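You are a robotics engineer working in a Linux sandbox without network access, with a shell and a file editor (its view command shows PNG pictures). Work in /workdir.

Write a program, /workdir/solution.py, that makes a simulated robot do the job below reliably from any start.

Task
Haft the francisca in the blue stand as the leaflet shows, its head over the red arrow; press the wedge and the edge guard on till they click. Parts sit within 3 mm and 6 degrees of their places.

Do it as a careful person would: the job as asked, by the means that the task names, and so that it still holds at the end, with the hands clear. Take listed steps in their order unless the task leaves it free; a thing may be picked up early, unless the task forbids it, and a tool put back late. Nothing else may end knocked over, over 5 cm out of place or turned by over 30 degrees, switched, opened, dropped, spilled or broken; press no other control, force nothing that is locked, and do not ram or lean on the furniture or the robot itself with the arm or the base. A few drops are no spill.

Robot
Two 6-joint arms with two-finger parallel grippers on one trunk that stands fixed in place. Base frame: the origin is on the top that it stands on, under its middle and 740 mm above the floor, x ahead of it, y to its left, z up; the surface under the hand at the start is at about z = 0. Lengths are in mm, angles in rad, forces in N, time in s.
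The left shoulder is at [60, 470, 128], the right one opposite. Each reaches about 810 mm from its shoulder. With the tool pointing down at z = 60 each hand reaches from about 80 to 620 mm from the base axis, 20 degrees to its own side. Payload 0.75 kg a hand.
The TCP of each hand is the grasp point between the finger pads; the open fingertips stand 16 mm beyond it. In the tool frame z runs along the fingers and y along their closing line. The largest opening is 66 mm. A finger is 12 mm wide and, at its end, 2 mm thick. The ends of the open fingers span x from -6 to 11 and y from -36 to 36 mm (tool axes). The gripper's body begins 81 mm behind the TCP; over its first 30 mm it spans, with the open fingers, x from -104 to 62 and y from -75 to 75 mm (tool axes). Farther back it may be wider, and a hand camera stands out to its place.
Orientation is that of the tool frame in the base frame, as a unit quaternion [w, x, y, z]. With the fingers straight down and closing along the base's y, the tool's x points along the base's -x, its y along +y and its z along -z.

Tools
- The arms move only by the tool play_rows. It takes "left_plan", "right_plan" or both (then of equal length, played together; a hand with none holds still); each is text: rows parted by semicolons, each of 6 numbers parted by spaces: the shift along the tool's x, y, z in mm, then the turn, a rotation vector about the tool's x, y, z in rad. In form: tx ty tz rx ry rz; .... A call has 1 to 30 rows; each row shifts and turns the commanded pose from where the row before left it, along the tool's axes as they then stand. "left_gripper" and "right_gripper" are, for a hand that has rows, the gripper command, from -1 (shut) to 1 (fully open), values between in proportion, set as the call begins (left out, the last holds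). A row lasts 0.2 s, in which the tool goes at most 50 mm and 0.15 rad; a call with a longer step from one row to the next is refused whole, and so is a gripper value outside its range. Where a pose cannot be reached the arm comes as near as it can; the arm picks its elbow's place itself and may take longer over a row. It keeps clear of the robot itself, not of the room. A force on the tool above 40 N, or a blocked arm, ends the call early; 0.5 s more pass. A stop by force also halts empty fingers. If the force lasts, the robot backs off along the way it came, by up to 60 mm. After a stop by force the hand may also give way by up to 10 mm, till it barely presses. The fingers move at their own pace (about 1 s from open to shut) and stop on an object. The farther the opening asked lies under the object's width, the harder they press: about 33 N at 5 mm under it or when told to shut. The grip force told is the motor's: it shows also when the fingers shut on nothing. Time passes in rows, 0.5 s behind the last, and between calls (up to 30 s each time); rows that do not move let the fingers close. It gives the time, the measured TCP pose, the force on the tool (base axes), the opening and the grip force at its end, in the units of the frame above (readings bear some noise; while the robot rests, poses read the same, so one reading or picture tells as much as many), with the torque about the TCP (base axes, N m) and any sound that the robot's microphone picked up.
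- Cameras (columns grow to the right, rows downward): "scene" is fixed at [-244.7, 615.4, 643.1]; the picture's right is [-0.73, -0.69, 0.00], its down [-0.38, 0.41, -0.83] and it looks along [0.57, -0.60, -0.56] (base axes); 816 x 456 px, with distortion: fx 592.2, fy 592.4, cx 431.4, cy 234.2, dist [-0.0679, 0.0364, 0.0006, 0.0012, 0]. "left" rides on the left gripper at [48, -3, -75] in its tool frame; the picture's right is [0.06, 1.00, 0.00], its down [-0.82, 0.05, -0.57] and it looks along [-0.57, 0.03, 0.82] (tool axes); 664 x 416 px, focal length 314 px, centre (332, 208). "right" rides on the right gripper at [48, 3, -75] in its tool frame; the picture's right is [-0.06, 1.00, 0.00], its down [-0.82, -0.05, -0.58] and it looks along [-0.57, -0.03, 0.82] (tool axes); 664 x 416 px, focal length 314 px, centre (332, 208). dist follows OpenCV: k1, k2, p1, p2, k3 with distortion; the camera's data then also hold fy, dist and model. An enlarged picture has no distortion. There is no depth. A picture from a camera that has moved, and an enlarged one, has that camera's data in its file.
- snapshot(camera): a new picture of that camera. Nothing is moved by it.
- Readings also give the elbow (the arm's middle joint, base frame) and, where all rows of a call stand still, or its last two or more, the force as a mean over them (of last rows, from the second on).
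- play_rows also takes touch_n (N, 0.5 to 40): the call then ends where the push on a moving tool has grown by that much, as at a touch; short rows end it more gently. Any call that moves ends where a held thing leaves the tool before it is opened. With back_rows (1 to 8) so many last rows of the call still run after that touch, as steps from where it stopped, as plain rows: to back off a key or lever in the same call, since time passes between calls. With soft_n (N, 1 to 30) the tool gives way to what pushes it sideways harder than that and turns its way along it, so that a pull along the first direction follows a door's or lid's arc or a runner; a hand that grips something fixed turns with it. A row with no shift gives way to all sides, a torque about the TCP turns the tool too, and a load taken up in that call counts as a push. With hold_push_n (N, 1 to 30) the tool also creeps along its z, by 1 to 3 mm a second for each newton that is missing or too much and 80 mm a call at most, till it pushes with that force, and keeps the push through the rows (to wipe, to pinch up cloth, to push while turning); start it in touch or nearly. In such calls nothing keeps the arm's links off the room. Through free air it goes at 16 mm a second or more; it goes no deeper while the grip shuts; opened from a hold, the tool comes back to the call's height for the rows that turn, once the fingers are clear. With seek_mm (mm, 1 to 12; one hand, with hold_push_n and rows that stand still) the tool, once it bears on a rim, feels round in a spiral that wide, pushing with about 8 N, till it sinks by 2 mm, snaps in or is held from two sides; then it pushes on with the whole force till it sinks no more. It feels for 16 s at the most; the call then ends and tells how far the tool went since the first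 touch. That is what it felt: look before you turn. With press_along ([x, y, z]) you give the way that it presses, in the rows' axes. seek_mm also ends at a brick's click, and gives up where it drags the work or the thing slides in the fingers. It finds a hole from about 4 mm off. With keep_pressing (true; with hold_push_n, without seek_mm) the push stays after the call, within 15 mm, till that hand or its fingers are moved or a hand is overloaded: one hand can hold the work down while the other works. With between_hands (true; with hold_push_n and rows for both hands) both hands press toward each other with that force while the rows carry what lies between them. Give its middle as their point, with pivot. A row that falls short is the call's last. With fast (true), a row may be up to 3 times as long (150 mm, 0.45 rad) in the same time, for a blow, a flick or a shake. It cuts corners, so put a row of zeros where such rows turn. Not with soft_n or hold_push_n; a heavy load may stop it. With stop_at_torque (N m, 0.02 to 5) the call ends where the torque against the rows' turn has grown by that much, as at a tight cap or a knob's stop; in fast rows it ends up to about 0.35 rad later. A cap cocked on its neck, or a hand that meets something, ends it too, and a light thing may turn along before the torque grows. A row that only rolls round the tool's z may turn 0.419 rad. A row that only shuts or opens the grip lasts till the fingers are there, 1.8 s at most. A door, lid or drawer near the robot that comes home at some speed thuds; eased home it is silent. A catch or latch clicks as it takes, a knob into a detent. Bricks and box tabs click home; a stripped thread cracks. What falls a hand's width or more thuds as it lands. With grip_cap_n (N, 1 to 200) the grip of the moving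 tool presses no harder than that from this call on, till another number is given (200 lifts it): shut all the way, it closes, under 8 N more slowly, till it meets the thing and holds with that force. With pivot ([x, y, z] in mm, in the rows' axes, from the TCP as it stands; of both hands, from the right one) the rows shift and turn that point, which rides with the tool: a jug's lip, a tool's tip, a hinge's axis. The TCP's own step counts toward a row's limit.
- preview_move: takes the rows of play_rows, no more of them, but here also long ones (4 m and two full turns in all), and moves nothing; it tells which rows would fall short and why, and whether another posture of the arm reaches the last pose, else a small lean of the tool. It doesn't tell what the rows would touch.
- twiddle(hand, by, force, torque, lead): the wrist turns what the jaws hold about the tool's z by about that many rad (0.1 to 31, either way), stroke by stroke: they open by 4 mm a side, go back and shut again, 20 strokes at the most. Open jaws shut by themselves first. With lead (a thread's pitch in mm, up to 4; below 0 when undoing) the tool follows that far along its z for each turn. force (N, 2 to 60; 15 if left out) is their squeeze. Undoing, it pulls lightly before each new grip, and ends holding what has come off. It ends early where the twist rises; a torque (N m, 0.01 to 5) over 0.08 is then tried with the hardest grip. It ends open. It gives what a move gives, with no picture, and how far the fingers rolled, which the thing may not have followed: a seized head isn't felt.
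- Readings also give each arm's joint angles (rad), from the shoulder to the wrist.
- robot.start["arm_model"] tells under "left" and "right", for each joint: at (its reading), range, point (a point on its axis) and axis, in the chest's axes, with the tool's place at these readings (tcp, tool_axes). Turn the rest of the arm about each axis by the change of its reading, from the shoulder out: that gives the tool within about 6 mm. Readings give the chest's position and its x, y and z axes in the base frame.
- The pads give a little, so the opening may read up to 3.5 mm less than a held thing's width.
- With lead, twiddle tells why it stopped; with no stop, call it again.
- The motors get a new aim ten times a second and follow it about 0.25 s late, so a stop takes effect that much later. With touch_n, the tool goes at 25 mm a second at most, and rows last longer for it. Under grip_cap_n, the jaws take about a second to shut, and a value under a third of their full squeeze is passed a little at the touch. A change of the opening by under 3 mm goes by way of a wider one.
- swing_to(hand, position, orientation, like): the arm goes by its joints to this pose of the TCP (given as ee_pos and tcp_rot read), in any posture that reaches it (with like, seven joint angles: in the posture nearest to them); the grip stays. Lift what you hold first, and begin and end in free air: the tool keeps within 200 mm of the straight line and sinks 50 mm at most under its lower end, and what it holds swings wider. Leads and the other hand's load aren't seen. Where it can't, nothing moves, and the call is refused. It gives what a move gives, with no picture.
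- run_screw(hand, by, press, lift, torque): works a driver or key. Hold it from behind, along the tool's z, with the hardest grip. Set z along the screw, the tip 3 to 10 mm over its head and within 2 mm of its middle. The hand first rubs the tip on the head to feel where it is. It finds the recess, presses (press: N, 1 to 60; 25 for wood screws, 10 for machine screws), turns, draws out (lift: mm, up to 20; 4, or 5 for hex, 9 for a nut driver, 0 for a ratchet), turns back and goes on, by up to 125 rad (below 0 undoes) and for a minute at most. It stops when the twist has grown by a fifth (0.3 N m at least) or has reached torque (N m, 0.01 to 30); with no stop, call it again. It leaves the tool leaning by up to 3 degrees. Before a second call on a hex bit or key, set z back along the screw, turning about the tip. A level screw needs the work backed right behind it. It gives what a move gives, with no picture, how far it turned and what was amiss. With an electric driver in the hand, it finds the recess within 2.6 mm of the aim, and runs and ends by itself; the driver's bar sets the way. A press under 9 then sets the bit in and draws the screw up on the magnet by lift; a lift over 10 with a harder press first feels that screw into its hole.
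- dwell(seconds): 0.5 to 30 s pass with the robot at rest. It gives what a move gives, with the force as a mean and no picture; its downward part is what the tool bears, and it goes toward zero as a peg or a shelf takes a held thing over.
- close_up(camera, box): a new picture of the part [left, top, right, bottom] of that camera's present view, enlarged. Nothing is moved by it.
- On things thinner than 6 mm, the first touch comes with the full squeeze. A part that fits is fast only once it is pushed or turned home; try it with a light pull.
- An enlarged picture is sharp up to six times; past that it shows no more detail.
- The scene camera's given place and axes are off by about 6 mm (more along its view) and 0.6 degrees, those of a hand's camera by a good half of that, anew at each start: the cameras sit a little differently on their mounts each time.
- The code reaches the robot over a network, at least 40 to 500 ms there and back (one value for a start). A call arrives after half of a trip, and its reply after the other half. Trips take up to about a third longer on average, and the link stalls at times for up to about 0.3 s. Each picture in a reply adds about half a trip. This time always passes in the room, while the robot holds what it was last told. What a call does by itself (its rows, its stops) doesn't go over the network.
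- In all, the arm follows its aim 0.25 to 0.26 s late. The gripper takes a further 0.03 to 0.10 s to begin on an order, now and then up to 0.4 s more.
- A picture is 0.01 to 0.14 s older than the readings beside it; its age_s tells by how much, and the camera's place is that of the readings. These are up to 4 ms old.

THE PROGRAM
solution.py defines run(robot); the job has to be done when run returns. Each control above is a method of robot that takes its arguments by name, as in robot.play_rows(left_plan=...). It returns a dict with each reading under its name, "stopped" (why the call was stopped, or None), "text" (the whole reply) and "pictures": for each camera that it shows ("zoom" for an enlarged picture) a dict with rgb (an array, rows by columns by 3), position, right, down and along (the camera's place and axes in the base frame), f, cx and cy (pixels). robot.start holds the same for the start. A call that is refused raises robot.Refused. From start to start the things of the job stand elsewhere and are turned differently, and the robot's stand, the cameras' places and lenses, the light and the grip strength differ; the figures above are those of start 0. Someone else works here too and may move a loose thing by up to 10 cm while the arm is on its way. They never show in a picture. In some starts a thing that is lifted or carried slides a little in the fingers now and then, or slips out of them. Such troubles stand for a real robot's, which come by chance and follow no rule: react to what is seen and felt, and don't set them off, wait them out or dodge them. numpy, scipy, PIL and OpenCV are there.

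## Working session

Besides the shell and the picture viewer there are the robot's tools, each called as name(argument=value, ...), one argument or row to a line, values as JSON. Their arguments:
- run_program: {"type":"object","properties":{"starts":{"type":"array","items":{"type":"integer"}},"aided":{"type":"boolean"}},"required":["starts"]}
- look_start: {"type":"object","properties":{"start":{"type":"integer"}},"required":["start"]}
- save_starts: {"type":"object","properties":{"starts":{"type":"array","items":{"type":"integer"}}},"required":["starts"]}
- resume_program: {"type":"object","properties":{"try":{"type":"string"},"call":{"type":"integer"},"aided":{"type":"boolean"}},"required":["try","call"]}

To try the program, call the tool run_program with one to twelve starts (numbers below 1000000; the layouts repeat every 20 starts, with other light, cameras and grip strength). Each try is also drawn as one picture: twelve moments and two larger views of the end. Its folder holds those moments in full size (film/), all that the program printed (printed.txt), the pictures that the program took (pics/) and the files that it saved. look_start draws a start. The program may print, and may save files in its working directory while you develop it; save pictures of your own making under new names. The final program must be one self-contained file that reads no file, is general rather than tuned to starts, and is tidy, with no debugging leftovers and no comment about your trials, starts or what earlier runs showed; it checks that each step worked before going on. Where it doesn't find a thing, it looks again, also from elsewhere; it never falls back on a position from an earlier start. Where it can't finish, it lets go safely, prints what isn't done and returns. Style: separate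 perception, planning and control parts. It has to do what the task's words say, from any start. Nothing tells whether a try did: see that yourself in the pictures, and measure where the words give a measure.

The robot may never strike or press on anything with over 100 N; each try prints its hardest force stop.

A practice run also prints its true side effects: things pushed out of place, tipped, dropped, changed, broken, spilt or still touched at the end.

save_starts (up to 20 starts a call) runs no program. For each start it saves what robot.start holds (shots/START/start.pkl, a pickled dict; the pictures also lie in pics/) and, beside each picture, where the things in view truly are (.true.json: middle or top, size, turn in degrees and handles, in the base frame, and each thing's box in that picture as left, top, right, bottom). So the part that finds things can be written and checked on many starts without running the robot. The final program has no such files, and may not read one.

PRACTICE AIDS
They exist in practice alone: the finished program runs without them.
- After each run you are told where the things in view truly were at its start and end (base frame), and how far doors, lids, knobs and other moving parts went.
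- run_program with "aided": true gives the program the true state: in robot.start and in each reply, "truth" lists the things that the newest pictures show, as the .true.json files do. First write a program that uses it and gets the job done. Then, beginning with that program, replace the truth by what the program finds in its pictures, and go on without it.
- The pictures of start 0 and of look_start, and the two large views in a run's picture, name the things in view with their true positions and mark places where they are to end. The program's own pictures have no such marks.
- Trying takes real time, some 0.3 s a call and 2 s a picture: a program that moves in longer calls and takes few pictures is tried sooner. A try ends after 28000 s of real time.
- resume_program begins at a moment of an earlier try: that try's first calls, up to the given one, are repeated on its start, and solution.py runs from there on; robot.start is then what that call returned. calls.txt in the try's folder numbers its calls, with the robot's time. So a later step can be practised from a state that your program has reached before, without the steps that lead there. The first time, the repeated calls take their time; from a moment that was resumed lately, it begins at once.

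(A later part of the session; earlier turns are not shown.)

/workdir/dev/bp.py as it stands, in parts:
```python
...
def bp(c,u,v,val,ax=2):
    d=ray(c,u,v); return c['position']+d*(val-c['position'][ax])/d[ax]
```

```bash
mkdir -p /workdir/dev/src && cd /workdir/dev/src && cat > a_geom.py <<'EOF'
"""Hafts the francisca: haft, ring, grip, ring, collar, head, then wedge and edge guard.

Parts of this file: geometry and kinematics, models of the things, perception, planning,
control, and the job itself. Lengths are in mm, poses are 4x4 matrices in the base frame.
"""
import itertools

import cv2
import numpy as np
from scipy.spatial.transform import Rotation

# ======================================================================================
# Geometry and kinematics
# ======================================================================================

X, Y, Z = np.eye(3)
DEG = np.pi / 180


def unit(v):
    v = np.asarray(v, float)
    return v / max(np.linalg.norm(v), 1e-12)


def cross(a, b):
    a, b = np.asarray(a, float), np.asarray(b, float)
    return np.stack([a[..., 1] * b[..., 2] - a[..., 2] * b[..., 1],
                     a[..., 2] * b[..., 0] - a[..., 0] * b[..., 2],
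                     a[..., 0] * b[..., 1] - a[..., 1] * b[..., 0]], -1)


def exp_rot(w):
    return cv2.Rodrigues(np.array(w, float))[0]


def log_rot(rot):
    return Rotation.from_matrix(rot).as_rotvec()


def rot_x(a):
    c, s = np.cos(a), np.sin(a)
    return np.array([[1, 0, 0], [0, c, -s], [0, s, c]])


def rot_y(a):
    c, s = np.cos(a), np.sin(a)
    return np.array([[c, 0, s], [0, 1, 0], [-s, 0, c]])


def rot_z(a):
    c, s = np.cos(a), np.sin(a)
    return np.array([[c, -s, 0], [s, c, 0], [0, 0, 1]])


def angle_between(a, b):
    return float(np.arccos(np.clip(unit(a) @ unit(b), -1, 1)))


def turn_onto(a, b):
    """The smallest rotation that takes direction a to direction b."""
    return exp_rot(unit(cross(a, b)) * angle_between(a, b))


def pose(p=(0, 0, 0), rot=None):
    t = np.eye(4)
    t[:3, 3] = p
    if rot is not None:
        t[:3, :3] = rot
    return t


def inv(t):
    return pose(-t[:3, :3].T @ t[:3, 3], t[:3, :3].T)


def apply(t, points):
    return np.asarray(points, float) @ t[:3, :3].T + t[:3, 3]


def shifted(t, d):
    return pose(t[:3, 3] + d, t[:3, :3])


def turned(t, w, about):
    """The pose t turned by the rotation vector w about a point."""
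    rot = exp_rot(w)
    return pose(about + rot @ (t[:3, 3] - about), rot @ t[:3, :3])


def step(t, d):
    """The pose t moved by a shift and a rotation vector in its own axes."""
    return t @ pose(d[:3], exp_rot(d[3:]))


def gap(a, b):
    """The step that leads from pose a to pose b."""
    d = inv(a) @ b
    return np.r_[d[:3, 3], log_rot(d[:3, :3])]


def distance(a, b):
    d = gap(a, b)
    return np.linalg.norm(d[:3]), np.linalg.norm(d[3:])


def tool_rot(heading, pitch, roll=0.0):
    """Tool axes for fingers that point along a heading, pitched below the level."""
    return rot_z(heading) @ rot_y(np.pi / 2 + pitch) @ rot_z(roll)


HANDS = ("left", "right")
OTHER = {"left": "right", "right": "left"}
SIDE = {"left": -1.0, "right": 1.0}
SHOULDER = {"left": np.array([60.0, 470.0, 128.0]), "right": np.array([60.0, -470.0, 128.0])}
UPPER_ARM, FOREARM, HAND_LENGTH = np.array([60.0, 0.0, 300.0]), 300.0, 199.7
JOINT_LOW = np.array([-3.054, -1.815, 0.035, -3.054, -1.832, -3.054])
JOINT_HIGH = np.array([3.054, 1.221, 3.106, 3.054, 2.199, 3.054])


def arm_frames(hand, q):
    """Frames of the upper arm, the forearm and the tool for six joint angles."""
    s = SIDE[hand]
    upper = rot_z(s * q[0]) @ rot_y(q[1])
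    elbow = SHOULDER[hand] + upper @ UPPER_ARM
    fore = upper @ rot_y(q[2])
    tool = fore @ rot_z(s * q[3]) @ rot_y(q[4]) @ rot_z(s * q[5])
    tcp = elbow + fore[:, 2] * FOREARM + tool[:, 2] * HAND_LENGTH
    return pose(SHOULDER[hand], upper), pose(elbow, fore), pose(tcp, tool)


def forward(hand, q):
    return arm_frames(hand, q)[2]


def jacobian(hand, q):
    """Shift and turn of the tool, in the base's axes, for each joint's turn."""
    s = SIDE[hand]
    upper, fore, tool = arm_frames(hand, q)
    wrist = fore[:3, 3] + fore[:3, 2] * FOREARM
    axes = np.array([s * Z, upper[:3, 1], upper[:3, 1], s * fore[:3, 2],
                     (fore[:3, :3] @ rot_z(s * q[3]))[:, 1], s * tool[:3, 2]])
    points = np.array([upper[:3, 3], upper[:3, 3], fore[:3, 3], wrist, wrist, wrist])
    return np.vstack([cross(axes, tool[:3, 3] - points).T, axes.T])


def inverse(hand, t, margin=0.0):
    """The joint angles that reach a tool pose, for either flip of the wrist."""
    s = SIDE[hand]
    w = t[:3, 3] - t[:3, 2] * HAND_LENGTH - SHOULDER[hand]
    heading, out = np.arctan2(w[1], w[0]), np.hypot(w[0], w[1])
    a, lean = np.linalg.norm(UPPER_ARM), np.arctan2(UPPER_ARM[0], UPPER_ARM[2])
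    c = (w @ w - a * a - FOREARM ** 2) / (2 * a * FOREARM)
    if abs(c) > 1 or np.arccos(c) < 2 * margin:
        return []
    bend = np.arccos(c)
    lift = np.arctan2(out, w[2]) - np.arctan2(FOREARM * np.sin(bend), a + FOREARM * c) - lean
    m = (rot_z(heading) @ rot_y(lift + bend + lean)).T @ t[:3, :3]
    found = []
    for f in (1, -1):
        q = np.array([s * heading, lift, bend + lean, s * np.arctan2(f * m[1, 2], f * m[0, 2]),
                      f * np.arccos(np.clip(m[2, 2], -1, 1)), s * np.arctan2(f * m[2, 1], -f * m[2, 0])])
        if (q >= JOINT_LOW + margin).all() and (q <= JOINT_HIGH - margin).all():
            found.append(q)
    return found
EOF
cat > b_mesh.py <<'EOF'


# ======================================================================================
# Models of the things
# ======================================================================================

class Mesh:
    """Triangles of closed shells, with the edges that can show in a picture."""

    def __init__(self, *shells):
        points, faces, paints = [], [], []
        for v, f, paint in shells:
            faces.append(f + sum(len(p) for p in points))
            points.append(v)
            paints.append(np.full(len(f), paint))
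        self.v, self.f, self.paint = np.vstack(points), np.vstack(faces), np.concatenate(paints)
        a, b, c = (self.v[self.f[:, i]] for i in range(3))
        normal = cross(b - a, c - a)
        self.normal = normal / np.maximum(np.linalg.norm(normal, axis=1, keepdims=True), 1e-12)
        self.offset = (self.normal * a).sum(1)
        ends = np.sort(self.f[:, [0, 1, 1, 2, 2, 0]].reshape(-1, 2), axis=1)
        order = np.lexsort((ends[:, 1], ends[:, 0]))
        edges, sides = ends[order[::2]], (order // 3).reshape(-1, 2)
        fold = (self.normal[sides[:, 0]] * self.normal[sides[:, 1]]).sum(1)
        bent = fold < 0.99995
        self.edges, self.sides, self.sharp = edges[bent], sides[bent], fold[bent] < 0.83
        self.low, self.high = self.v.min(0), self.v.max(0)
        self.middle = (self.low + self.high) / 2
        self.radius = np.linalg.norm(self.v - self.middle, axis=1).max()


def loft(loops, paint, closed=False, place=None):
    """A shell through equally long loops of points: capped at both ends, or closed on itself."""
    n, m = len(loops[0]), len(loops)
    v = np.vstack(loops).astype(float)
    i, j = np.arange(n), (np.arange(n) + 1) % n
    faces = []
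    for k in range(m if closed else m - 1):
        a, b = k * n, (k + 1) % m * n
        faces += [np.c_[a + i, a + j, b + j], np.c_[a + i, b + j, b + i]]
    if not closed:
        k, top = np.arange(1, n - 1), (m - 1) * n
        faces += [np.c_[0 * k, k + 1, k], np.c_[0 * k + top, top + k, top + k + 1]]
    f = np.vstack(faces)
    if (cross(v[f[:, 0]], v[f[:, 1]]) * v[f[:, 2]]).sum() < 0:
        f = f[:, ::-1]
    return (v if place is None else apply(place, v)), f, paint


def oval(a, b, z, n=32):
    t = np.arange(n) * 2 * np.pi / n
    return np.c_[a * np.cos(t), b * np.sin(t), np.full(n, float(z))]


def prism(outline, z0, z1, paint, place=None):
    outline = np.array(outline, float)
    return loft([np.c_[outline, np.full(len(outline), float(z))] for z in (z0, z1)], paint, place=place)


def box(x0, x1, y0, y1, z0, z1, paint, place=None):
    return prism([(x0, y0), (x1, y0), (x1, y1), (x0, y1)], z0, z1, paint, place)


def turned_shell(profile, paint, closed=False, place=None, n=32):
    """A shell of oval sections, each given as its two half-axes and its height."""
    return loft([oval(a, b, z, n) for a, b, z in profile], paint, closed, place)


OTHER_PAINT, WOOD, WALNUT, BLUE, RED, BRASS, COPPER, LEATHER, STEEL, BLACK = range(10)
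EOF
cat > d_fit.py <<'EOF'


# ======================================================================================
# Perception: fitting the models to the edges in pictures
# ======================================================================================

class Node:
    """A pose in a chain of poses, with a Gaussian prior in its own axes."""

    def __init__(self, t, mm=1.0, deg=1.0):
        self.t = t.copy()
        self.expect(t, mm, deg)

    def expect(self, t, mm, deg):
        self.prior = t.copy()
        self.info = np.diag(1 / np.r_[np.ones(3) * mm, np.ones(3) * deg * DEG] ** 2)


def chain_pose(chain):
    t = np.eye(4)
    for node in chain:
        t = t @ node.t
    return t


class Body:
    """A mesh at the end of a chain of nodes."""

    def __init__(self, mesh, *chain):
        self.mesh, self.chain = mesh, list(chain)

    @property
    def t(self):
        return chain_pose(self.chain)


class View:
    """A picture without distortion, its camera's chain of nodes, and what blocks the sight."""

    def __init__(self, picture, chain, blockers=()):
        rgb = picture["rgb"]
        self.f, self.centre = float(picture["f"]), np.array([picture["cx"], picture["cy"]], float) - 0.5
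        self.blind = np.zeros(rgb.shape[:2], bool)
        if "dist" in picture:
            k = np.array([[self.f, 0, self.centre[0]], [0, picture["fy"], self.centre[1]], [0, 0, 1]])
            new = k.copy()
            new[1, 1] = self.f
            rgb = cv2.undistort(rgb, k, np.array(picture["dist"], float), None, new)
        self.rgb, self.size = rgb, np.array(rgb.shape[1::-1])
        self.smooth = cv2.GaussianBlur(rgb.astype(np.float32), (0, 0), 0.8)
        self.chain, self.blockers = list(chain), list(blockers)

    @property
    def t(self):
        return chain_pose(self.chain)

    def pixels(self, local):
        return local[..., :2] / np.maximum(local[..., 2:], 1.0) * self.f + self.centre

    def project(self, points):
        local = apply(inv(self.t), points)
        return self.pixels(local), local[..., 2]

    def rays(self, pixels):
        local = (np.asarray(pixels, float) - self.centre) / self.f
        return np.concatenate([local, np.ones_like(local[..., :1])], -1) @ self.t[:3, :3].T

    def on_level(self, pixels, z):
        d, origin = self.rays(pixels), self.t[:3, 3]
        return origin + d * ((z - origin[2]) / np.minimum(d[..., 2], -1e-3))[..., None]

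    def inside(self, pixels, border=0):
        return ((pixels >= border) & (pixels <= self.size - 1 - border)).all(-1)

    def may_show(self, body):
        pixel, depth = self.project(apply(body.t, body.mesh.middle))
        if depth < body.mesh.radius * 1.2:
            return depth > -body.mesh.radius
        return bool(self.inside(pixel, -1.5 * self.f * body.mesh.radius / (depth - body.mesh.radius)))

    def facing(self, body):
        """A body's points in the camera's axes, and which of its triangles face the camera."""
        rel = inv(self.t) @ body.t
        return apply(rel, body.mesh.v), body.mesh.normal @ inv(rel)[:3, 3] > body.mesh.offset

    def triangles(self, bodies):
        found = [np.zeros((0, 3, 3))]
        for body in bodies:
            if self.may_show(body):
                local, front = self.facing(body)
                found.append(local[body.mesh.f[front]])
        return np.vstack(found)


def hidden(points, triangles, slack=1.0):
    """Which points (camera axes) lie more than slack behind one of the triangles."""
    if not len(points) or not len(triangles):
        return np.zeros(len(points), bool)
    flat = points[:, :2] / points[:, 2:]
    depth = triangles[:, :, 2]
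    corner = triangles[:, :, :2] / np.maximum(depth, 1.0)[:, :, None]
    near = (depth.max(1) > 0) & (depth.min(1) < points[:, 2].max())
    near &= (depth.min(1) < 1) | ((corner.max(1) > flat.min(0)) & (corner.min(1) < flat.max(0))).all(1)
    a, b, c = (triangles[near, i] for i in range(3))
    sides = [cross(b, a), cross(c, b), cross(a, c)]
    rays = (points / np.linalg.norm(points, axis=1, keepdims=True)).astype(np.float32)
    within = rays @ sides[0].T.astype(np.float32) >= 0
    for side in sides[1:]:
        within &= rays @ side.T.astype(np.float32) >= 0
    i, k = np.nonzero(within)
    normal = sum(sides)[k]
    reach = (normal * a[k]).sum(1) / np.maximum((normal * rays[i]).sum(1), 1e-9)
    out = np.zeros(len(points), bool)
    out[i[reach < np.linalg.norm(points[i], axis=1) - slack]] = True
    return out


def edge_points(view, body, triangles, count):
    """Points on a body's visible edges (camera axes), their normals in the picture, their spacing."""
    mesh = body.mesh
    local, front = view.facing(body)
    fronts = front[mesh.sides].sum(1)
    edges = mesh.edges[(fronts == 1) | (fronts == 2) & mesh.sharp]
    edges = edges[(local[edges, 2] > 10).all(1)]
    a, b = local[edges[:, 0]], local[edges[:, 1]]
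    pa, pb = view.pixels(a), view.pixels(b)
    keep = ((np.maximum(pa, pb) > 0) & (np.minimum(pa, pb) < view.size)).all(1)
    a, b, along = a[keep], b[keep], (pb - pa)[keep]
    length = np.linalg.norm(along, axis=1) + 1e-9
    total = np.minimum(length, view.size[0]).sum()
    if total < 10:
        return np.zeros((0, 3)), np.zeros((0, 2)), 1.0
    spacing = max(total / count, 2.5)
    ends = np.cumsum(length)
    at = np.arange(spacing / 2, ends[-1], spacing)
    k = np.searchsorted(ends, at)
    share = ((ends[k] - at) / length[k])[:, None]
    points = a[k] * share + b[k] * (1 - share)
    normals = along[k][:, ::-1] * [1, -1] / length[k, None]
    pixels = view.pixels(points)
    seen = view.inside(pixels, 3)
    at = np.rint(pixels[seen]).astype(int)
    seen[seen] = ~view.blind[at[:, 1], at[:, 0]]
    seen[seen] = ~hidden(points[seen], triangles)
    return points[seen], normals[seen], spacing


def edge_peaks(view, pixels, normals, reach, keep=4):
    """Offsets along the normals, and strengths (0 to 1), of the picture's edges near these pixels."""
    stride = max(1.0, reach / 30)
    offsets = np.arange(-np.ceil(reach / stride) - 2, np.ceil(reach / stride) + 3) * stride
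    line = pixels[:, None] + normals[:, None] * offsets[None, :, None]
    profile = 0
    for side in (-2.0, 0.0, 2.0):
        at = (line + normals[:, None, ::-1] * [side, -side]).astype(np.float32)
        profile = profile + cv2.remap(view.smooth, at, None, cv2.INTER_LINEAR, borderMode=cv2.BORDER_REPLICATE) / 3
    slope = np.linalg.norm(profile[:, 2:] - profile[:, :-2], axis=2) / 2
    slope *= 80 / (30 + profile[:, 1:-1].mean(2))
    before, mid, after = slope[:, :-2], slope[:, 1:-1], slope[:, 2:]
    power = np.where((mid >= before) & (mid > after), mid ** 2 / (mid ** 2 + 9.0), 0)
    fine = offsets[2:-2] + stride * np.clip((after - before) / (2 * (2 * mid - before - after) + 1e-6), -0.5, 0.5)
    best = np.argsort(-power, axis=1)[:, :keep]
    return np.take_along_axis(fine, best, 1), np.take_along_axis(power, best, 1)


class Match:
    """The edges of one body in one view, with how they move with the free nodes."""

    def __init__(self, view, body, triangles, free, reach_mm, count):
        self.view, self.body = view, body
        self.points, self.normals, spacing = edge_points(view, body, triangles, count)
        self.count = len(self.points)
        if not self.count:
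            return
        p, n = self.points, self.normals
        self.scale = view.f / np.median(p[:, 2])
        self.reach = float(np.clip(reach_mm * self.scale, 3, 90))
        self.offsets, self.power = edge_peaks(view, view.pixels(p), n, self.reach)
        self.noise = 0.5 + 0.06 * self.scale
        self.weight = min(1.0, spacing / 25) / (0.35 ** 2 + (0.12 * self.scale) ** 2)
        camera = view.t
        pull = np.c_[n, -(n * p[:, :2]).sum(1) / p[:, 2]] * (view.f / p[:, 2:]) @ camera[:3, :3].T
        world = apply(camera, p)
        self.jac = np.zeros((self.count, 6 * len(free)))
        for sign, chain in ((1, body.chain), (-1, view.chain)):
            frame = np.eye(4)
            for node in chain:
                frame = frame @ node.t
                if node in free:
                    k, g = 6 * free.index(node), pull @ frame[:3, :3]
                    self.jac[:, k:k + 6] += sign * np.c_[g, cross(apply(inv(frame), world), g)]

    def assign(self, change, width):
        """Each point's wanted offset and how sure that is, for a tolerance from 1 (wide) to 0 (tight)."""
        sigma = self.noise * (max(self.reach / 2, self.noise) / self.noise) ** width
        miss = (self.offsets - (self.jac @ change)[:, None]) / sigma
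        like = self.power * np.exp(-0.5 * miss ** 2)
        total = like.sum(1)
        self.support = like.max(1)
        return (like * self.offsets).sum(1) / (total + 1e-9), total / (total + 0.25) * (self.noise / sigma) ** 0.7


class Fit:
    """Moves the free nodes so that the bodies' edges fall on the edges in the views."""

    def __init__(self, views, bodies, free, reaches=(6, 3, 1.2), others=(), count=260):
        self.free = free = list(free)
        for reach in reaches:
            self.matches = []
            for view in views:
                triangles = view.triangles(dict.fromkeys([*bodies, *others, *view.blockers]))
                found = [Match(view, b, triangles, free, reach, count) for b in bodies if view.may_show(b)]
                self.matches += [m for m in found if m.count]
            prior = np.zeros((6 * len(free),) * 2)
            for k, node in enumerate(free):
                prior[6 * k:6 * k + 6, 6 * k:6 * k + 6] = node.info
            home = np.concatenate([gap(node.t, node.prior) for node in free] + [[]])
            change = np.zeros(len(home))
            for width in (1, 0.85, 0.7, 0.55, 0.4, 0.25, 0.1, 0, 0):
                self.info, pull = prior.copy(), prior @ home
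                for m in self.matches:
                    want, sure = m.assign(change, width)
                    weighted = m.jac.T * (sure * m.weight)
                    self.info += weighted @ m.jac
                    pull = pull + weighted @ want
                change = np.linalg.solve(self.info, pull)
            for k, node in enumerate(free):
                node.t = step(node.t, change[6 * k:6 * k + 6])

    def support(self, body=None, view=None):
        """The share of the expected edges that the pictures bear out."""
        parts = [m.support for m in self.matches if body in (None, m.body) and view in (None, m.view)]
        return float(np.concatenate(parts).mean()) if parts else 0.0

    def seen(self, body=None, view=None):
        return sum(m.count for m in self.matches if body in (None, m.body) and view in (None, m.view))

    def covariance(self, node):
        k = 6 * self.free.index(node)
        return np.linalg.inv(self.info)[k:k + 6, k:k + 6]
EOF
cd ..; cat > lib.py <<'EOF'
"""dev loader: executes the source parts in one namespace"""
import glob,os,json,pickle,sys
_d=os.path.dirname(os.path.abspath(__file__))
for _f in sorted(glob.glob(_d+'/src/*.py')):
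    exec(compile(open(_f).read(),_f,'exec'),globals())
np.set_printoptions(suppress=True,precision=2,linewidth=200)
def loadpic(f):
    c=json.load(open(f.replace('.png','.json'))); c={k:np.array(v) if isinstance(v,list) else v for k,v in c.items()}
    c['rgb']=cv2.imread(f)[:,:,::-1].copy(); return c
def campose(c):
    u,_,vt=np.linalg.svd(np.c_[c['right'],c['down'],c['along']]); return pose(c['position'],u@vt)
def overlay(view,bodies,others=(),up=1,gamma=0.7,count=900):
    im=(255*(view.rgb/255.)**gamma).astype(np.uint8)
    im=cv2.resize(im,None,fx=up,fy=up,interpolation=cv2.INTER_CUBIC)
    tri=view.triangles(dict.fromkeys([*bodies,*others,*view.blockers]))
    for b in bodies:
        if not view.may_show(b): continue
        p,n,_=edge_points(view,b,tri,count)
        for u,v in (view.pixels(p)+.5)*up-.5: im[int(round(v)),int(round(u))]=(0,255,0) 
    return im
def sheet(ims,cols=2,name='a',scale=1):
    if scale!=1: ims=[cv2.resize(i,None,fx=scale,fy=scale,interpolation=cv2.INTER_AREA) for i in ims]
    h=max(i.shape[0] for i in ims); w=max(i.shape[1] for i in ims)
    W=np.zeros((h*((len(ims)+cols-1)//cols),w*cols,3),np.uint8)
    for k,i in enumerate(ims): W[h*(k//cols):h*(k//cols)+i.shape[0],w*(k%cols):w*(k%cols)+i.shape[1]]=i
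    cv2.imwrite(f'/workdir/pics/{name}.png',W[:,:,::-1])
def truth(s):
    return json.load(open(f'/workdir/shots/{s%20}/pics/000_scene.true.json'))['things']
EOF
cat > shape.py <<'EOF'
from lib import *
def shapefit(views,bodies,free,P,names,build,rounds=(3,2,1.2,1,0.8),sig=2.0):
    """build(P)->list of meshes in the order of distinct keys; bodies: list of (key,Body,viewset)"""
    for reach in rounds:
        M=build(P); D={}
        for n in names:
            Q=dict(P); Q[n]+=0.05; D[n]=build(Q)
        for k,b,_ in bodies: b.mesh=M[k]
        nf=6*len(free); N=nf+len(names); ms=[]
        for v in views:
            bs=[(k,b) for k,b,vs in bodies if v in vs]
            tri=v.triangles([b for k,b in bs]+v.blockers)
            for k,b in bs:
                if not v.may_show(b): continue
                m=Match(v,b,tri,free,reach,500)
                if not m.count: continue
                rel=inv(v.t)@b.t; X0=apply(inv(rel),m.points); E=b.mesh.edges; a=b.mesh.v[E[:,0]]; d=b.mesh.v[E[:,1]]-a
                t=np.clip(np.einsum('ijk,jk->ij',X0[:,None]-a[None],d)/((d*d).sum(1)+1e-9),0,1)
                j=np.linalg.norm(a[None]+t[:,:,None]*d[None]-X0[:,None],axis=2).argmin(1); t=t[np.arange(len(j)),j][:,None]
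                J=np.zeros((m.count,len(names))); p0=v.pixels(m.points)
                for i,n in enumerate(names):
                    V=D[n][k].v; X1=V[E[j,0]]*(1-t)+V[E[j,1]]*t
                    J[:,i]=((v.pixels(apply(rel,X1))-p0)*m.normals).sum(1)/0.05
                m.jac=np.c_[m.jac,J]; m.key=k; ms.append(m)
        prior=np.zeros((N,N)); prior[nf:,nf:]=np.eye(len(names))/sig**2
        for k,n in enumerate(free): prior[6*k:6*k+6,6*k:6*k+6]=n.info
        home=np.concatenate([gap(n.t,n.prior) for n in free]+[np.zeros(len(names))]); ch=np.zeros(N)
        for w in (1,.85,.7,.55,.4,.25,.1,0,0):
            H=prior.copy(); g=prior@home
            for m in ms:
                want,sure=m.assign(ch,w); c=np.nonzero(np.abs(m.jac).sum(0))[0]; Jc=m.jac[:,c]; A=Jc.T*(sure*m.weight); H[np.ix_(c,c)]+=A@Jc; g[c]+=A@want
            ch=np.linalg.solve(H,g)
        for k,n in enumerate(free): n.t=step(n.t,ch[6*k:6*k+6])
        for i,n in enumerate(names): P[n]+=ch[nf+i]
    sd=np.sqrt(np.diag(np.linalg.inv(H)))[nf:]
    print(' '.join('%s=%.2f(%.2f)'%(n,P[n],s) for n,s in zip(names,sd)))
    print({k:round(float(np.concatenate([m.support for m in ms if m.key==k]).mean()),2) for k in set(m.key for m in ms)})
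    return ms
EOF
cat > t1.py <<'EOF'
from shape import *
P=dict(px=50,py1=60,py0=-110,pz=8,bx=37,by1=47,by0=-97,br=8,bh=14,sa=25.5,sb=21,sh=16,ia=20,ib=15.5,a0=-42,a1=-75,a2=-98,aw=5.5,ah=16.5,
 rx0=-80,rx1=75,ry1=-208,ry0=-398,rz=10,lx0=-62,lx1=88,ly0=140,ly1=340)
def build(P):
    g=type('g',(),P)
    s=[box(-g.px,g.px,g.py0,g.py1,0,g.pz,BLUE),
       turned_shell([(g.sb,g.sa,g.pz),(g.sb,g.sa,g.sh),(g.ib,g.ia,g.sh),(g.ib-1,g.ia-1,g.pz)],BLUE,True),
       prism([(0,g.a2),(g.ah,g.a1),(g.aw,g.a1),(g.aw,g.a0),(-g.aw,g.a0),(-g.aw,g.a1),(-g.ah,g.a1)],g.pz,g.pz+.1,RED)]
    for x in(-g.bx,g.bx):
        for y in(g.by0,g.by1): s.append(turned_shell([(g.br,g.br,g.pz),(g.br,g.br,g.bh)],STEEL,place=pose((x,y,0)),n=6))
    return dict(stand=Mesh(*s),R=Mesh(box(g.rx0,g.rx1,g.ry0,g.ry1,0,g.rz,WALNUT)),L=Mesh(box(g.lx0,g.lx1,g.ly0,g.ly1,0,g.rz,WALNUT)))
if __name__=='__main__':
    ims=[]
    for s,ks in((19,(7,9)),(2,(7,11))):
        h=truth(s)[0]['centre']; N=Node(pose((h[0]+105,h[1]+21,0))); M=build(P); B=[Body(m,N) for m in M.values()]
        vs=[loadpic(f'../runs/003_start{s}/pics/{k:03d}_zoom.png') for k in ks]+[loadpic(f'../runs/003_start{s}/pics/003_scene.png')]
        cam=Node(campose(vs[0]),6,.6); vs=[View(c,[cam]) for c in vs]
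        F=Fit(vs,B[:1],[cam],(20,10,4,2)); print(F.support(),gap(cam.prior,cam.t))
        ims+=[overlay(v,B) for v in vs]
    sheet([ims[0],ims[1],ims[2],ims[5]])
EOF
time python3 t1.py
```

```text
0.5695757511417836 [-43.64  13.59   5.86   0.01   0.03  -0.01]
0.15287939139551718 [ 18.67   0.2  -48.63   0.    -0.01  -0.06]
real	0m1.501s
user	0m1.006s
sys	0m0.601s
```

View /workdir/pics/a.png

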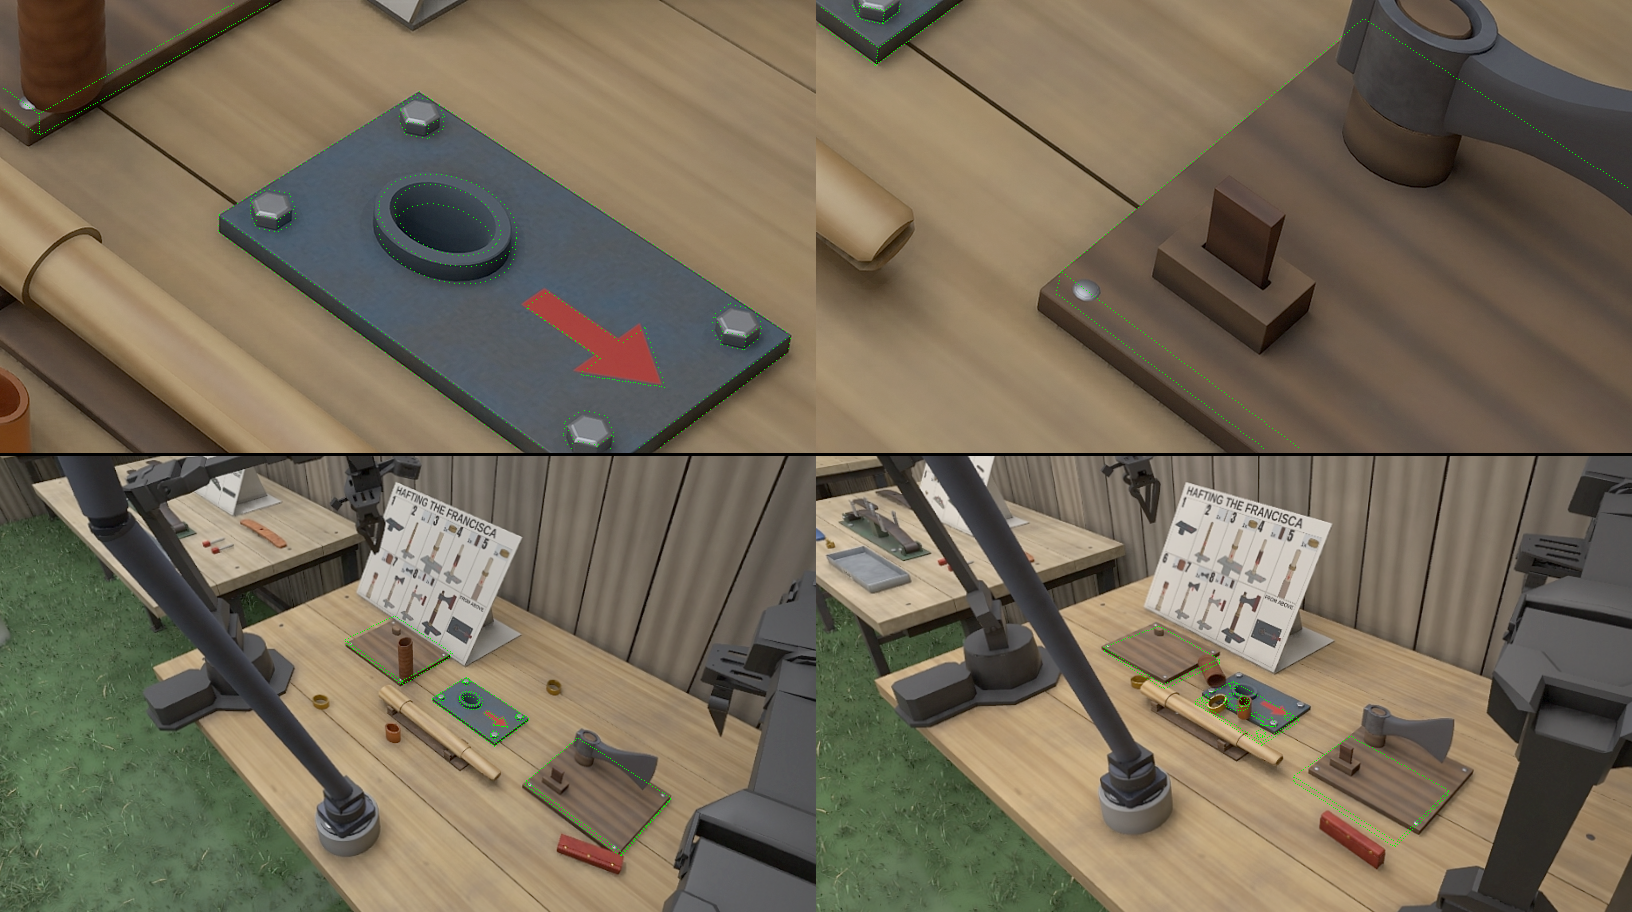

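```bash
cd /workdir/dev; cat >> src/d_fit.py <<'EOF'


def edge_maps(view, shrink):
    """How strong the picture's edges are in each of eight directions, at a reduced size."""
    small = cv2.resize(view.smooth, None, fx=1 / shrink, fy=1 / shrink, interpolation=cv2.INTER_AREA)
    gx, gy = (cv2.Sobel(small, cv2.CV_32F, *d) / 8 for d in ((1, 0), (0, 1)))
    gain = (80 / (30 + small.mean(2))) ** 2
    xx, xy, yy = ((a * b).sum(2) * gain for a, b in ((gx, gx), (gx, gy), (gy, gy)))
    maps = []
    for a in np.arange(8) * np.pi / 8:
        across = np.cos(a) ** 2 * xx + np.sin(2 * a) * xy + np.sin(a) ** 2 * yy
        strength = np.maximum(across - 3 * (xx + yy - across), 0)
        strength = cv2.dilate((strength / (strength + 12)).astype(np.float32), np.ones((2, 2)))
        maps.append(cv2.GaussianBlur(strength, (0, 0), 0.8))
    return np.array(maps)


def best_shift(view, bodies, span, rolls=(0.0,), others=(), shrink=2.0):
    """The shift (pixels) and roll of the picture that lay the bodies' edges best on its edges."""
    triangles = view.triangles(dict.fromkeys([*bodies, *others, *view.blockers]))
    blind, view.blind = view.blind, np.zeros_like(view.blind)
    found = [edge_points(view, b, triangles, 200) for b in bodies if view.may_show(b)]
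    view.blind = blind
    if sum(len(f[0]) for f in found) < 20:
        return np.zeros(2), 0.0, 0.0
    pixels = view.pixels(np.vstack([f[0] for f in found])) - view.centre
    normals = np.vstack([f[1] for f in found])
    n = int(np.ceil(span / shrink))
    maps = edge_maps(view, shrink)
    maps[:, cv2.resize(blind.astype(np.uint8), maps.shape[:0:-1], interpolation=cv2.INTER_NEAREST) > 0] = 0.2
    maps = np.pad(maps, ((0, 0), (2 * n, 2 * n), (2 * n, 2 * n)), constant_values=0.2)
    grid = np.arange(-n, n + 1)
    doubt = 0.04 * (grid[:, None] ** 2 + grid ** 2) / n ** 2
    best = (np.zeros(2), 0.0, -1.0)
    for roll in rolls:
        at = np.rint((pixels @ rot_z(roll)[:2, :2].T + view.centre + 0.5) / shrink - 0.5).astype(int) + n
        at = np.clip(at, 0, np.array(maps.shape[:0:-1]) - 2 * n - 1)
        bins = np.rint((np.arctan2(normals[:, 1], normals[:, 0]) + roll) * 8 / np.pi).astype(int) % 8
        score = sum(maps[k, v:v + 2 * n + 1, u:u + 2 * n + 1] for k, (u, v) in zip(bins, at)) / len(at) - doubt
        v, u = np.unravel_index(score.argmax(), score.shape)
        if score[v, u] > best[2]:
            best = (np.array([u - n, v - n]) * shrink, roll, float(score[v, u]))
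    return best
EOF
cat > t2.py <<'EOF'
from shape import *
import t1
def aim(view,node,bodies,deg=7):
    for d in (deg,2):
        sh,roll,sc=best_shift(view,bodies,view.f*d*DEG*1.1,np.arange(-d,d+.1,1.5 if d>2 else 1)*DEG*(deg>2),shrink=max(2,view.f/400))
        w=view.t[:3,:3]@np.array([sh[1]/view.f,-sh[0]/view.f,-roll])
        node.t=turned(node.t,w,view.t[:3,3])
    return sc
def darkmask(v):
    m=(v.smooth.max(2)<48).astype(np.uint8); m=cv2.morphologyEx(m,cv2.MORPH_OPEN,np.ones((9,9)))
    return cv2.dilate(m,np.ones((7,7)))>0
if __name__=='__main__':
    P=dict(t1.P); P.update(rx0=-85,lx0=-70,lx1=80)
    N=Node(pose((300,75,0))); M=t1.build(P); B={k:Body(m,N) for k,m in M.items()}
    V=[];nodes=[]
    for f in sorted(glob.glob('../runs/004_start17/pics/*.png')):
        c=loadpic(f); sc='scene' in f
        if sc and '000' in f: continue
        n=Node(campose(c),6 if sc else 12,.6 if sc else 4); v=View(c,[n]); v.name=f[-14:]
        if not sc: v.blind=darkmask(v)
        s=aim(v,n,list(B.values()),2 if sc else 7); F=Fit([v],list(B.values()),[n],(10,5,2.5))
        print(v.name,round(s,2),round(F.support(),2),round(F.support(B['stand']),2),gap(n.prior,n.t)[:3],gap(n.prior,n.t)[3:]/DEG)
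        if F.support(B['stand'])>.4: V.append(v); nodes.append(n)
    names=[n for n in P if n not in('px',)]
    shapefit(V,[(k,b,V) for k,b in B.items()],nodes,P,names,t1.build,(8,5,3,2,1.5,1))
    sheet([overlay(v,list(B.values())) for v in V[5::9][:4]])
    pickle.dump((P,{v.name:v.t for v in V}),open('t2.pkl','wb'))
EOF
time python3 t2.py | awk 'NR%3==0 || NR>44'
```

```text
/004_scene.png 0.72 0.45 0.21 [23.75 -1.94 -8.49] [ 0.15 -0.57  0.54]
s/011_left.png 0.72 0.52 0.46 [  1.92 -12.45  -5.02] [2.91 1.21 1.87]
s/018_left.png 0.66 0.52 0.48 [  2.98 -19.78 -10.77] [ 1.6   1.26 -0.27]
s/026_left.png 0.69 0.54 0.49 [-14.53  -9.54  -5.87] [ 2.68 -0.32 -0.42]
s/033_left.png 0.79 0.49 0.63 [-16.17  11.29   2.47] [-0.77 -0.72 -1.28]
s/040_left.png 0.81 0.38 0.45 [-23.92  -7.44   1.18] [-1.62 -1.24  1.54]
s/047_left.png 0.79 0.5 0.64 [-15.91   7.2   -0.21] [ 0.05 -1.29 -1.9 ]
s/054_left.png 0.7 0.61 0.49 [-12.76   1.09  -2.68] [ 2.66 -2.29 -1.2 ]
/063_right.png 0.84 0.53 0.57 [ 13.47 -10.86   1.52] [ 0.81  0.74 -5.16]
/070_right.png 0.71 0.55 0.5 [ -7.56 -20.66  -1.23] [-1.8   1.71 -3.51]
/078_right.png 0.75 0.47 0.59 [-15.93  10.82   6.69] [ 0.02  3.43 -2.08]
/085_right.png 0.83 0.54 0.57 [ 15.86 -14.21   5.  ] [ 0.51  0.03 -4.28]
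/092_right.png 0.87 0.54 0.57 [ 13.32 -11.27   2.02] [ 0.73  0.63 -5.05]
/099_right.png 0.86 0.5 0.5 [11.1  -8.49  3.3 ] [ 1.49  2.14 -4.43]
/107_right.png 0.56 0.48 0.4 [ 8.35  2.14 15.25] [-0.58  3.08 -2.33]
/111_right.png 0.69 0.51 0.56 [-19.     3.71   3.47] [-0.66  3.61 -2.55]
/113_right.png 0.8 0.46 0.44 [ 7.74 -6.97  8.54] [ 1.2   2.2  -2.29]
py1=60.02(0.05) py0=-114.91(0.06) pz=7.07(0.07) bx=37.00(0.03) by1=47.14(0.05) by0=-101.75(0.06) br=6.74(0.02) bh=11.50(0.09) sa=25.62(0.04) sb=21.12(0.04) sh=14.29(0.09) ia=20.17(0.17) ib=15.81(0.17) a0=-42.96(0.08) a1=-76.38(0.07) a2=-101.24(0.12) aw=6.00(0.03) ah=17.25(0.08) rx0=-90.08(0.11) rx1=79.88(0.13) ry1=-215.24(0.14) ry0=-405.39(0.46) rz=8.08(0.06) lx0=-69.62(0.08) lx1=80.34(0.12) ly0=140.31(0.11) ly1=340.30(0.41)
{'stand': 0.8, 'L': 0.89, 'R': 0.87}
real	0m15.209s
user	0m13.486s
sys	0m2.011s
```

View /workdir/pics/a.png

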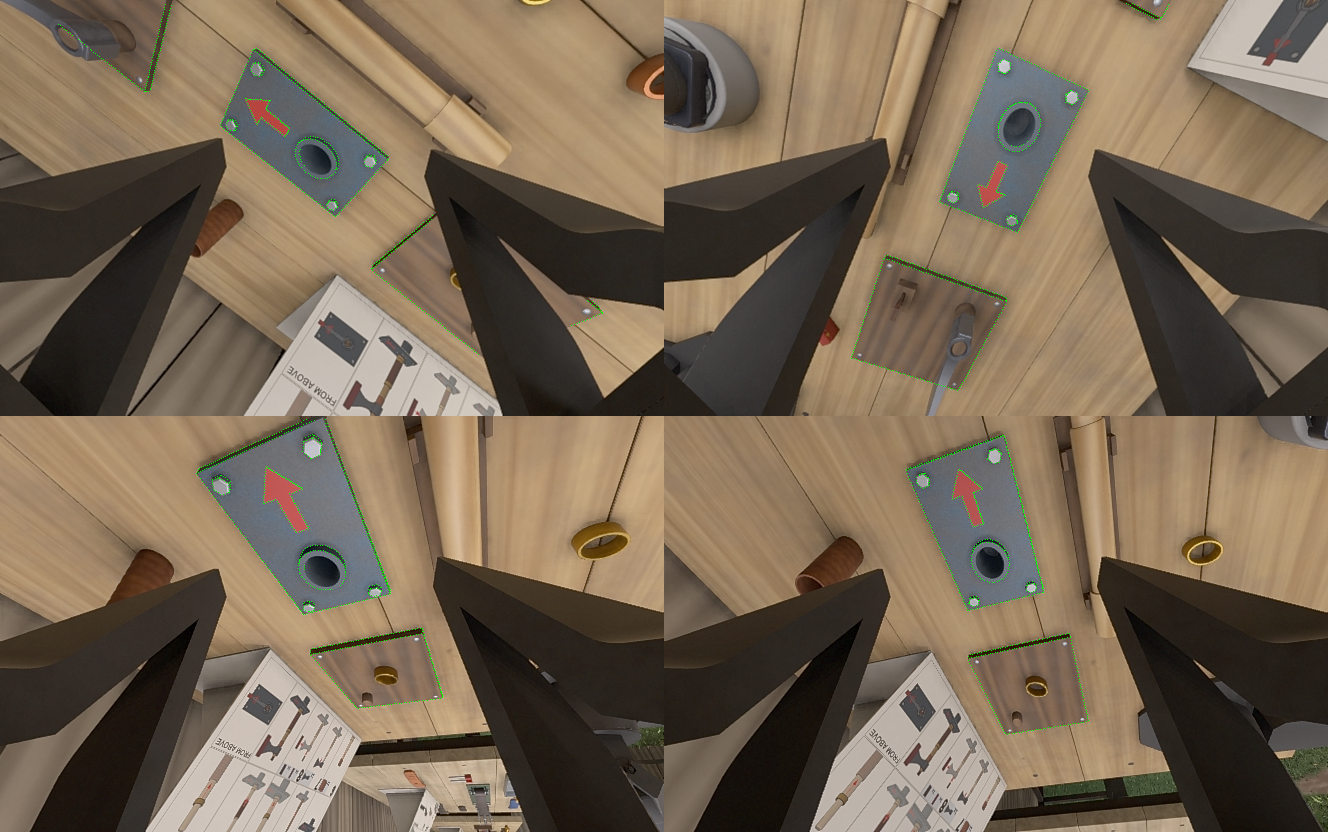

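```bash
cd /workdir/dev; cat > t3.py <<'EOF'
from t2 import *
P=pickle.load(open('t2.pkl','rb'))[0]; P.update(py1=60,py0=-115,pz=8,bx=37,by1=47,by0=-102,br=7,bh=13,sa=25.6,sb=21.1,sh=15,rx0=-90,rx1=80,ry1=-215,ry0=-405,rz=10,lx0=-70,lx1=80,ly0=140,ly1=340)
M=t1.build(P); ALL=Mesh(*[(m.v,m.f,0) for m in M.values()])
if __name__=='__main__':
  R=[]
  for s in range(20):
    h=truth(s)[0]['centre']; c=loadpic(f'../shots/{s}/pics/000_scene.png'); N=Node(pose((h[0]+105,h[1]+10,0)),(30,30,.01),(.01,.01,.01)); B=[Body(m,N) for m in M.values()]
    n=Node(campose(c),4,.4); v=View(c,[n]); aim(v,n,B,2); F=Fit([v],B,[n,N],(10,6,4,2,2)); R.append(N.t[:2,3]-h[:2])
    print(s,round(F.support(),2),R[-1],gap(n.prior,n.t)[:3],gap(n.prior,n.t)[3:]/DEG)
  print(np.mean(R,0),np.median(R,0))
EOF
python3 t3.py
```

```text
0 0.61 [118.46  29.37] [0.41 1.06 0.82] [-0.19 -0.38 -0.37]
1 0.58 [118.95  26.46] [ 0.32 -0.38 -0.04] [ 0.13 -0.26 -0.22]
2 0.66 [130.38  37.3 ] [ 0.06  0.14 -0.7 ] [-0.05 -0.23 -0.44]
3 0.66 [124.52  22.42] [-0.15 -1.66 -3.18] [0.32 0.25 0.32]
4 0.6 [132.76  33.23] [ 0.64 -0.89 -0.61] [-0.04  0.13  0.5 ]
5 0.64 [120.89  18.37] [-0.11  1.91  1.38] [-0.05  0.06 -0.22]
6 0.65 [129.04  20.02] [ 0.45 -5.48 -3.14] [0.21 0.39 0.65]
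7 0.62 [134.2   21.09] [ 0.52 -1.95 -1.79] [ 0.02 -0.4  -0.45]
8 0.69 [121.62  30.22] [-0.06 -0.88 -1.39] [ 0.03  0.77 -0.14]
9 0.61 [130.42  19.04] [ 0.44 -2.88 -2.01] [ 0.12  0.31 -0.08]
10 0.6 [128.13  23.25] [ 0.43 -0.19 -0.35] [ 0.3  -0.19  0.62]
11 0.56 [122.5   23.57] [-0.01  0.98 -0.11] [-0.03  0.02 -0.7 ]
12 0.64 [121.52  29.2 ] [-0.04  1.53  0.95] [-0.25  0.29 -0.29]
13 0.63 [115.86  17.03] [-0.05  5.7   4.33] [-0.62  0.02 -0.28]
14 0.69 [131.7   27.06] [0.56 0.51 0.21] [-0.16 -0.39 -0.14]
15 0.53 [110.96  31.68] [ 0.31 -1.87 -0.49] [ 0.12 -0.44  0.45]
16 0.62 [121.04  17.98] [ 0.32 -2.02 -1.26] [-0.21  0.09  0.58]
17 0.61 [124.84  21.2 ] [ 0.4  -3.62 -2.35] [ 0.41 -0.08  0.77]
18 0.54 [126.95  26.51] [ 0.47 -0.31 -0.74] [0.43 0.28 0.55]
19 0.67 [134.52  22.57] [-0.23 -1.85 -2.34] [ 0.68  0.38 -0.02]
[124.96  24.88] [124.68  23.41]
```

```bash
cd /workdir/dev; cat > t4.py <<'EOF'
from t3 import *
def stand(s): h=truth(s)[0]['centre']; return Node(pose((h[0]+125,h[1]+26,0)))
out={}
def group(run,s,first,rest,scene):
    N=stand(s); B=[Body(m,N) for m in M.values()]
    fs=[glob.glob(f'../runs/{run}/pics/{k:03d}_*.png')[0] for k in [first]+rest]; cs=[loadpic(f) for f in fs]
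    n=Node(campose(cs[0]),6 if scene else 12,.6 if scene else 4); vs=[View(c,[n]) for c in cs]
    if not scene:
        for v in vs: v.blind=darkmask(v)
    aim(vs[0],n,B,2 if scene else 7); Fit(vs[:1],B,[n],(10,5,2.5)); F=Fit(vs,B,[n],(2.5,1.5,1))
    print(run,first,round(F.support(),2),gap(n.prior,n.t)[:3],gap(n.prior,n.t)[3:]/DEG)
    for f in fs: out[f]=(run,first,inv(N.t)@n.t)
    return vs,N
A,N=group('003_start19',19,3,list(range(4,14)),1)
def bp(v,u,w,val,ax=2):
    t=inv(N.t); d=t[:3,:3]@v.rays(np.array([u,w],float)); o=apply(t,v.t[:3,3]); return (o+d*(val-o[ax])/d[ax]).round(1)
v=A[6]
print('holder',[bp(v,u,w-906,24) for u,w in [(342,1152),(447,1228),(499,1189)]],bp(v,445,1259-906,10))
print('wedge',[bp(v,u,w-906,53) for u,w in [(400,1095),(415,1081),(469,1120),(455,1133)]])
v=A[1]; print('cradle',bp(v,362,333,0),bp(v,394,342,6),[bp(v,u,w,22) for u,w in [(362,291),(372,283),(400,303),(391,310)]]); print('haft',[bp(v,u,w,25) for u,w in [(345,190),(475,287)]])
v=A[3]; print('cradle',bp(v,1135-816,293,6),bp(v,1135-816,303,0),[bp(v,u-816,w,22) for u,w in [(1039,185),(1049,177),(1083,203),(1074,210),(1146,110),(1181,135)]]); print('haft',[bp(v,u-816,w,25) for u,w in [(1169,193),(1354,335)]])
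print('peg',bp(A[0],396,172,24),bp(A[0],396,177,10))
A,N=group('003_start2',2,3,list(range(4,14)),1)
v=A[5]; e=bp(v,236,577-453,30,0); print('eye',e,'post',bp(v,210,765-453,10))
print([bp(v,u,w-453,30-t,0)[1:] for u,w,t in [(680,627,1.5),(678,700,1.5),(660,780,1.5),(635,840,1.5),(607,886,1.5),(620,626,2.5),(540,640,3.5),(460,655,4.5),(400,659,5),(340,642,6),(290,620,7),(262,719,7),(330,723,6),(400,742,5),(470,777,4),(540,828,3),(205,718,14),(152,672,7),(133,660,7),(149,558,7)]])
for k in (5,10,15,18,22,25): group('005_start19',19,k,[k+1],0)
T=pickle.load(open('t2.pkl','rb'))[1]
for f in sorted(glob.glob('../runs/004_start17/pics/*.png')):
    if f[-14:] in T: out[f]=('004_start17',f,inv(pose((300,75,0)))@T[f[-14:]])
pickle.dump(out,open('t4.pkl','wb'))
EOF
python3 t4.py
```

```text
003_start19 3 0.54 [-6.07 -0.15 -3.82] [0.64 0.22 0.1 ]
holder [array([ -61.6, -235.1,   24. ]), array([ -61.9, -273.5,   24. ]), array([ -38.9, -275.2,   24. ])] [ -60.9 -274.9   10. ]
wedge [array([ -54.5, -245.6,   53. ]), array([ -47. , -245.3,   53. ]), array([ -47.5, -264.9,   53. ]), array([ -54.4, -265.1,   53. ])]
cradle [-144.4   93.5   -0. ] [-143.    77.5    6. ] [array([-145.2,   90.7,   22. ]), array([-140.2,   91.5,   22. ]), array([-139.6,   77.4,   22. ]), array([-144. ,   76.8,   22. ])]
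haft [array([-118.6,  132.2,   25. ]), array([-118. ,   63.7,   25. ])]
cradle [-143.7 -114.8    6. ] [-142.8 -114.2    0. ] [array([-144.7,  -73.1,   22. ]), array([-140.1,  -72.8,   22. ]), array([-140. ,  -87.7,   22. ]), array([-144. ,  -87.9,   22. ]), array([-97.6, -73.1,  22. ]), array([-97.2, -88.2,  22. ])]
haft [array([-119.7, -104.7,   25. ]), array([-120., -181.,   25.])]
peg [ 45.2 287.8  24. ] [ 44.3 287.7  10. ]
003_start2 3 0.45 [ 6.86  5.83 -7.38] [-0.11 -0.32 -0.32]
eye [  30.  -257.4   75.3] post [  32.8 -256.7   10. ]
[array([-374.7,  117.4]), array([-378.4,   97.3]), array([-378.7,   72.8]), array([-376.2,   52.4]), array([-372.1,   35.1]), array([-361. ,  111.5]), array([-342.7,   98.8]), array([-323.8,   85.3]), array([-308.6,   76.7]), array([-292.1,   74.5]), array([-277.9,   75.1]), array([-274.6,   40.9]), array([-293.3,   48.7]), array([-312.7,   52. ]), array([-332.5,   50.4]), array([-352.7,   44.2]), array([-261.6,   38.5]), array([-240.5,   39.3]), array([-234.3,   40.3]), array([-235. ,   74.6])]
005_start19 5 0.69 [ 2.77  8.11 -2.74] [-1.54 -5.27 -0.25]
005_start19 10 0.55 [ 2.9  -1.46  9.7 ] [2.67 0.96 0.3 ]
005_start19 15 0.7 [ 4.96  3.87 10.75] [-1.23 -6.48  0.75]
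005_start19 18 0.75 [12.14  0.59 10.76] [-2.8  -6.18  2.72]
005_start19 22 0.84 [ 6.55  1.66 11.  ] [-3.9  -3.2   0.63]
005_start19 25 0.8 [10.    6.17 10.69] [-3.61 -0.96  1.15]
```

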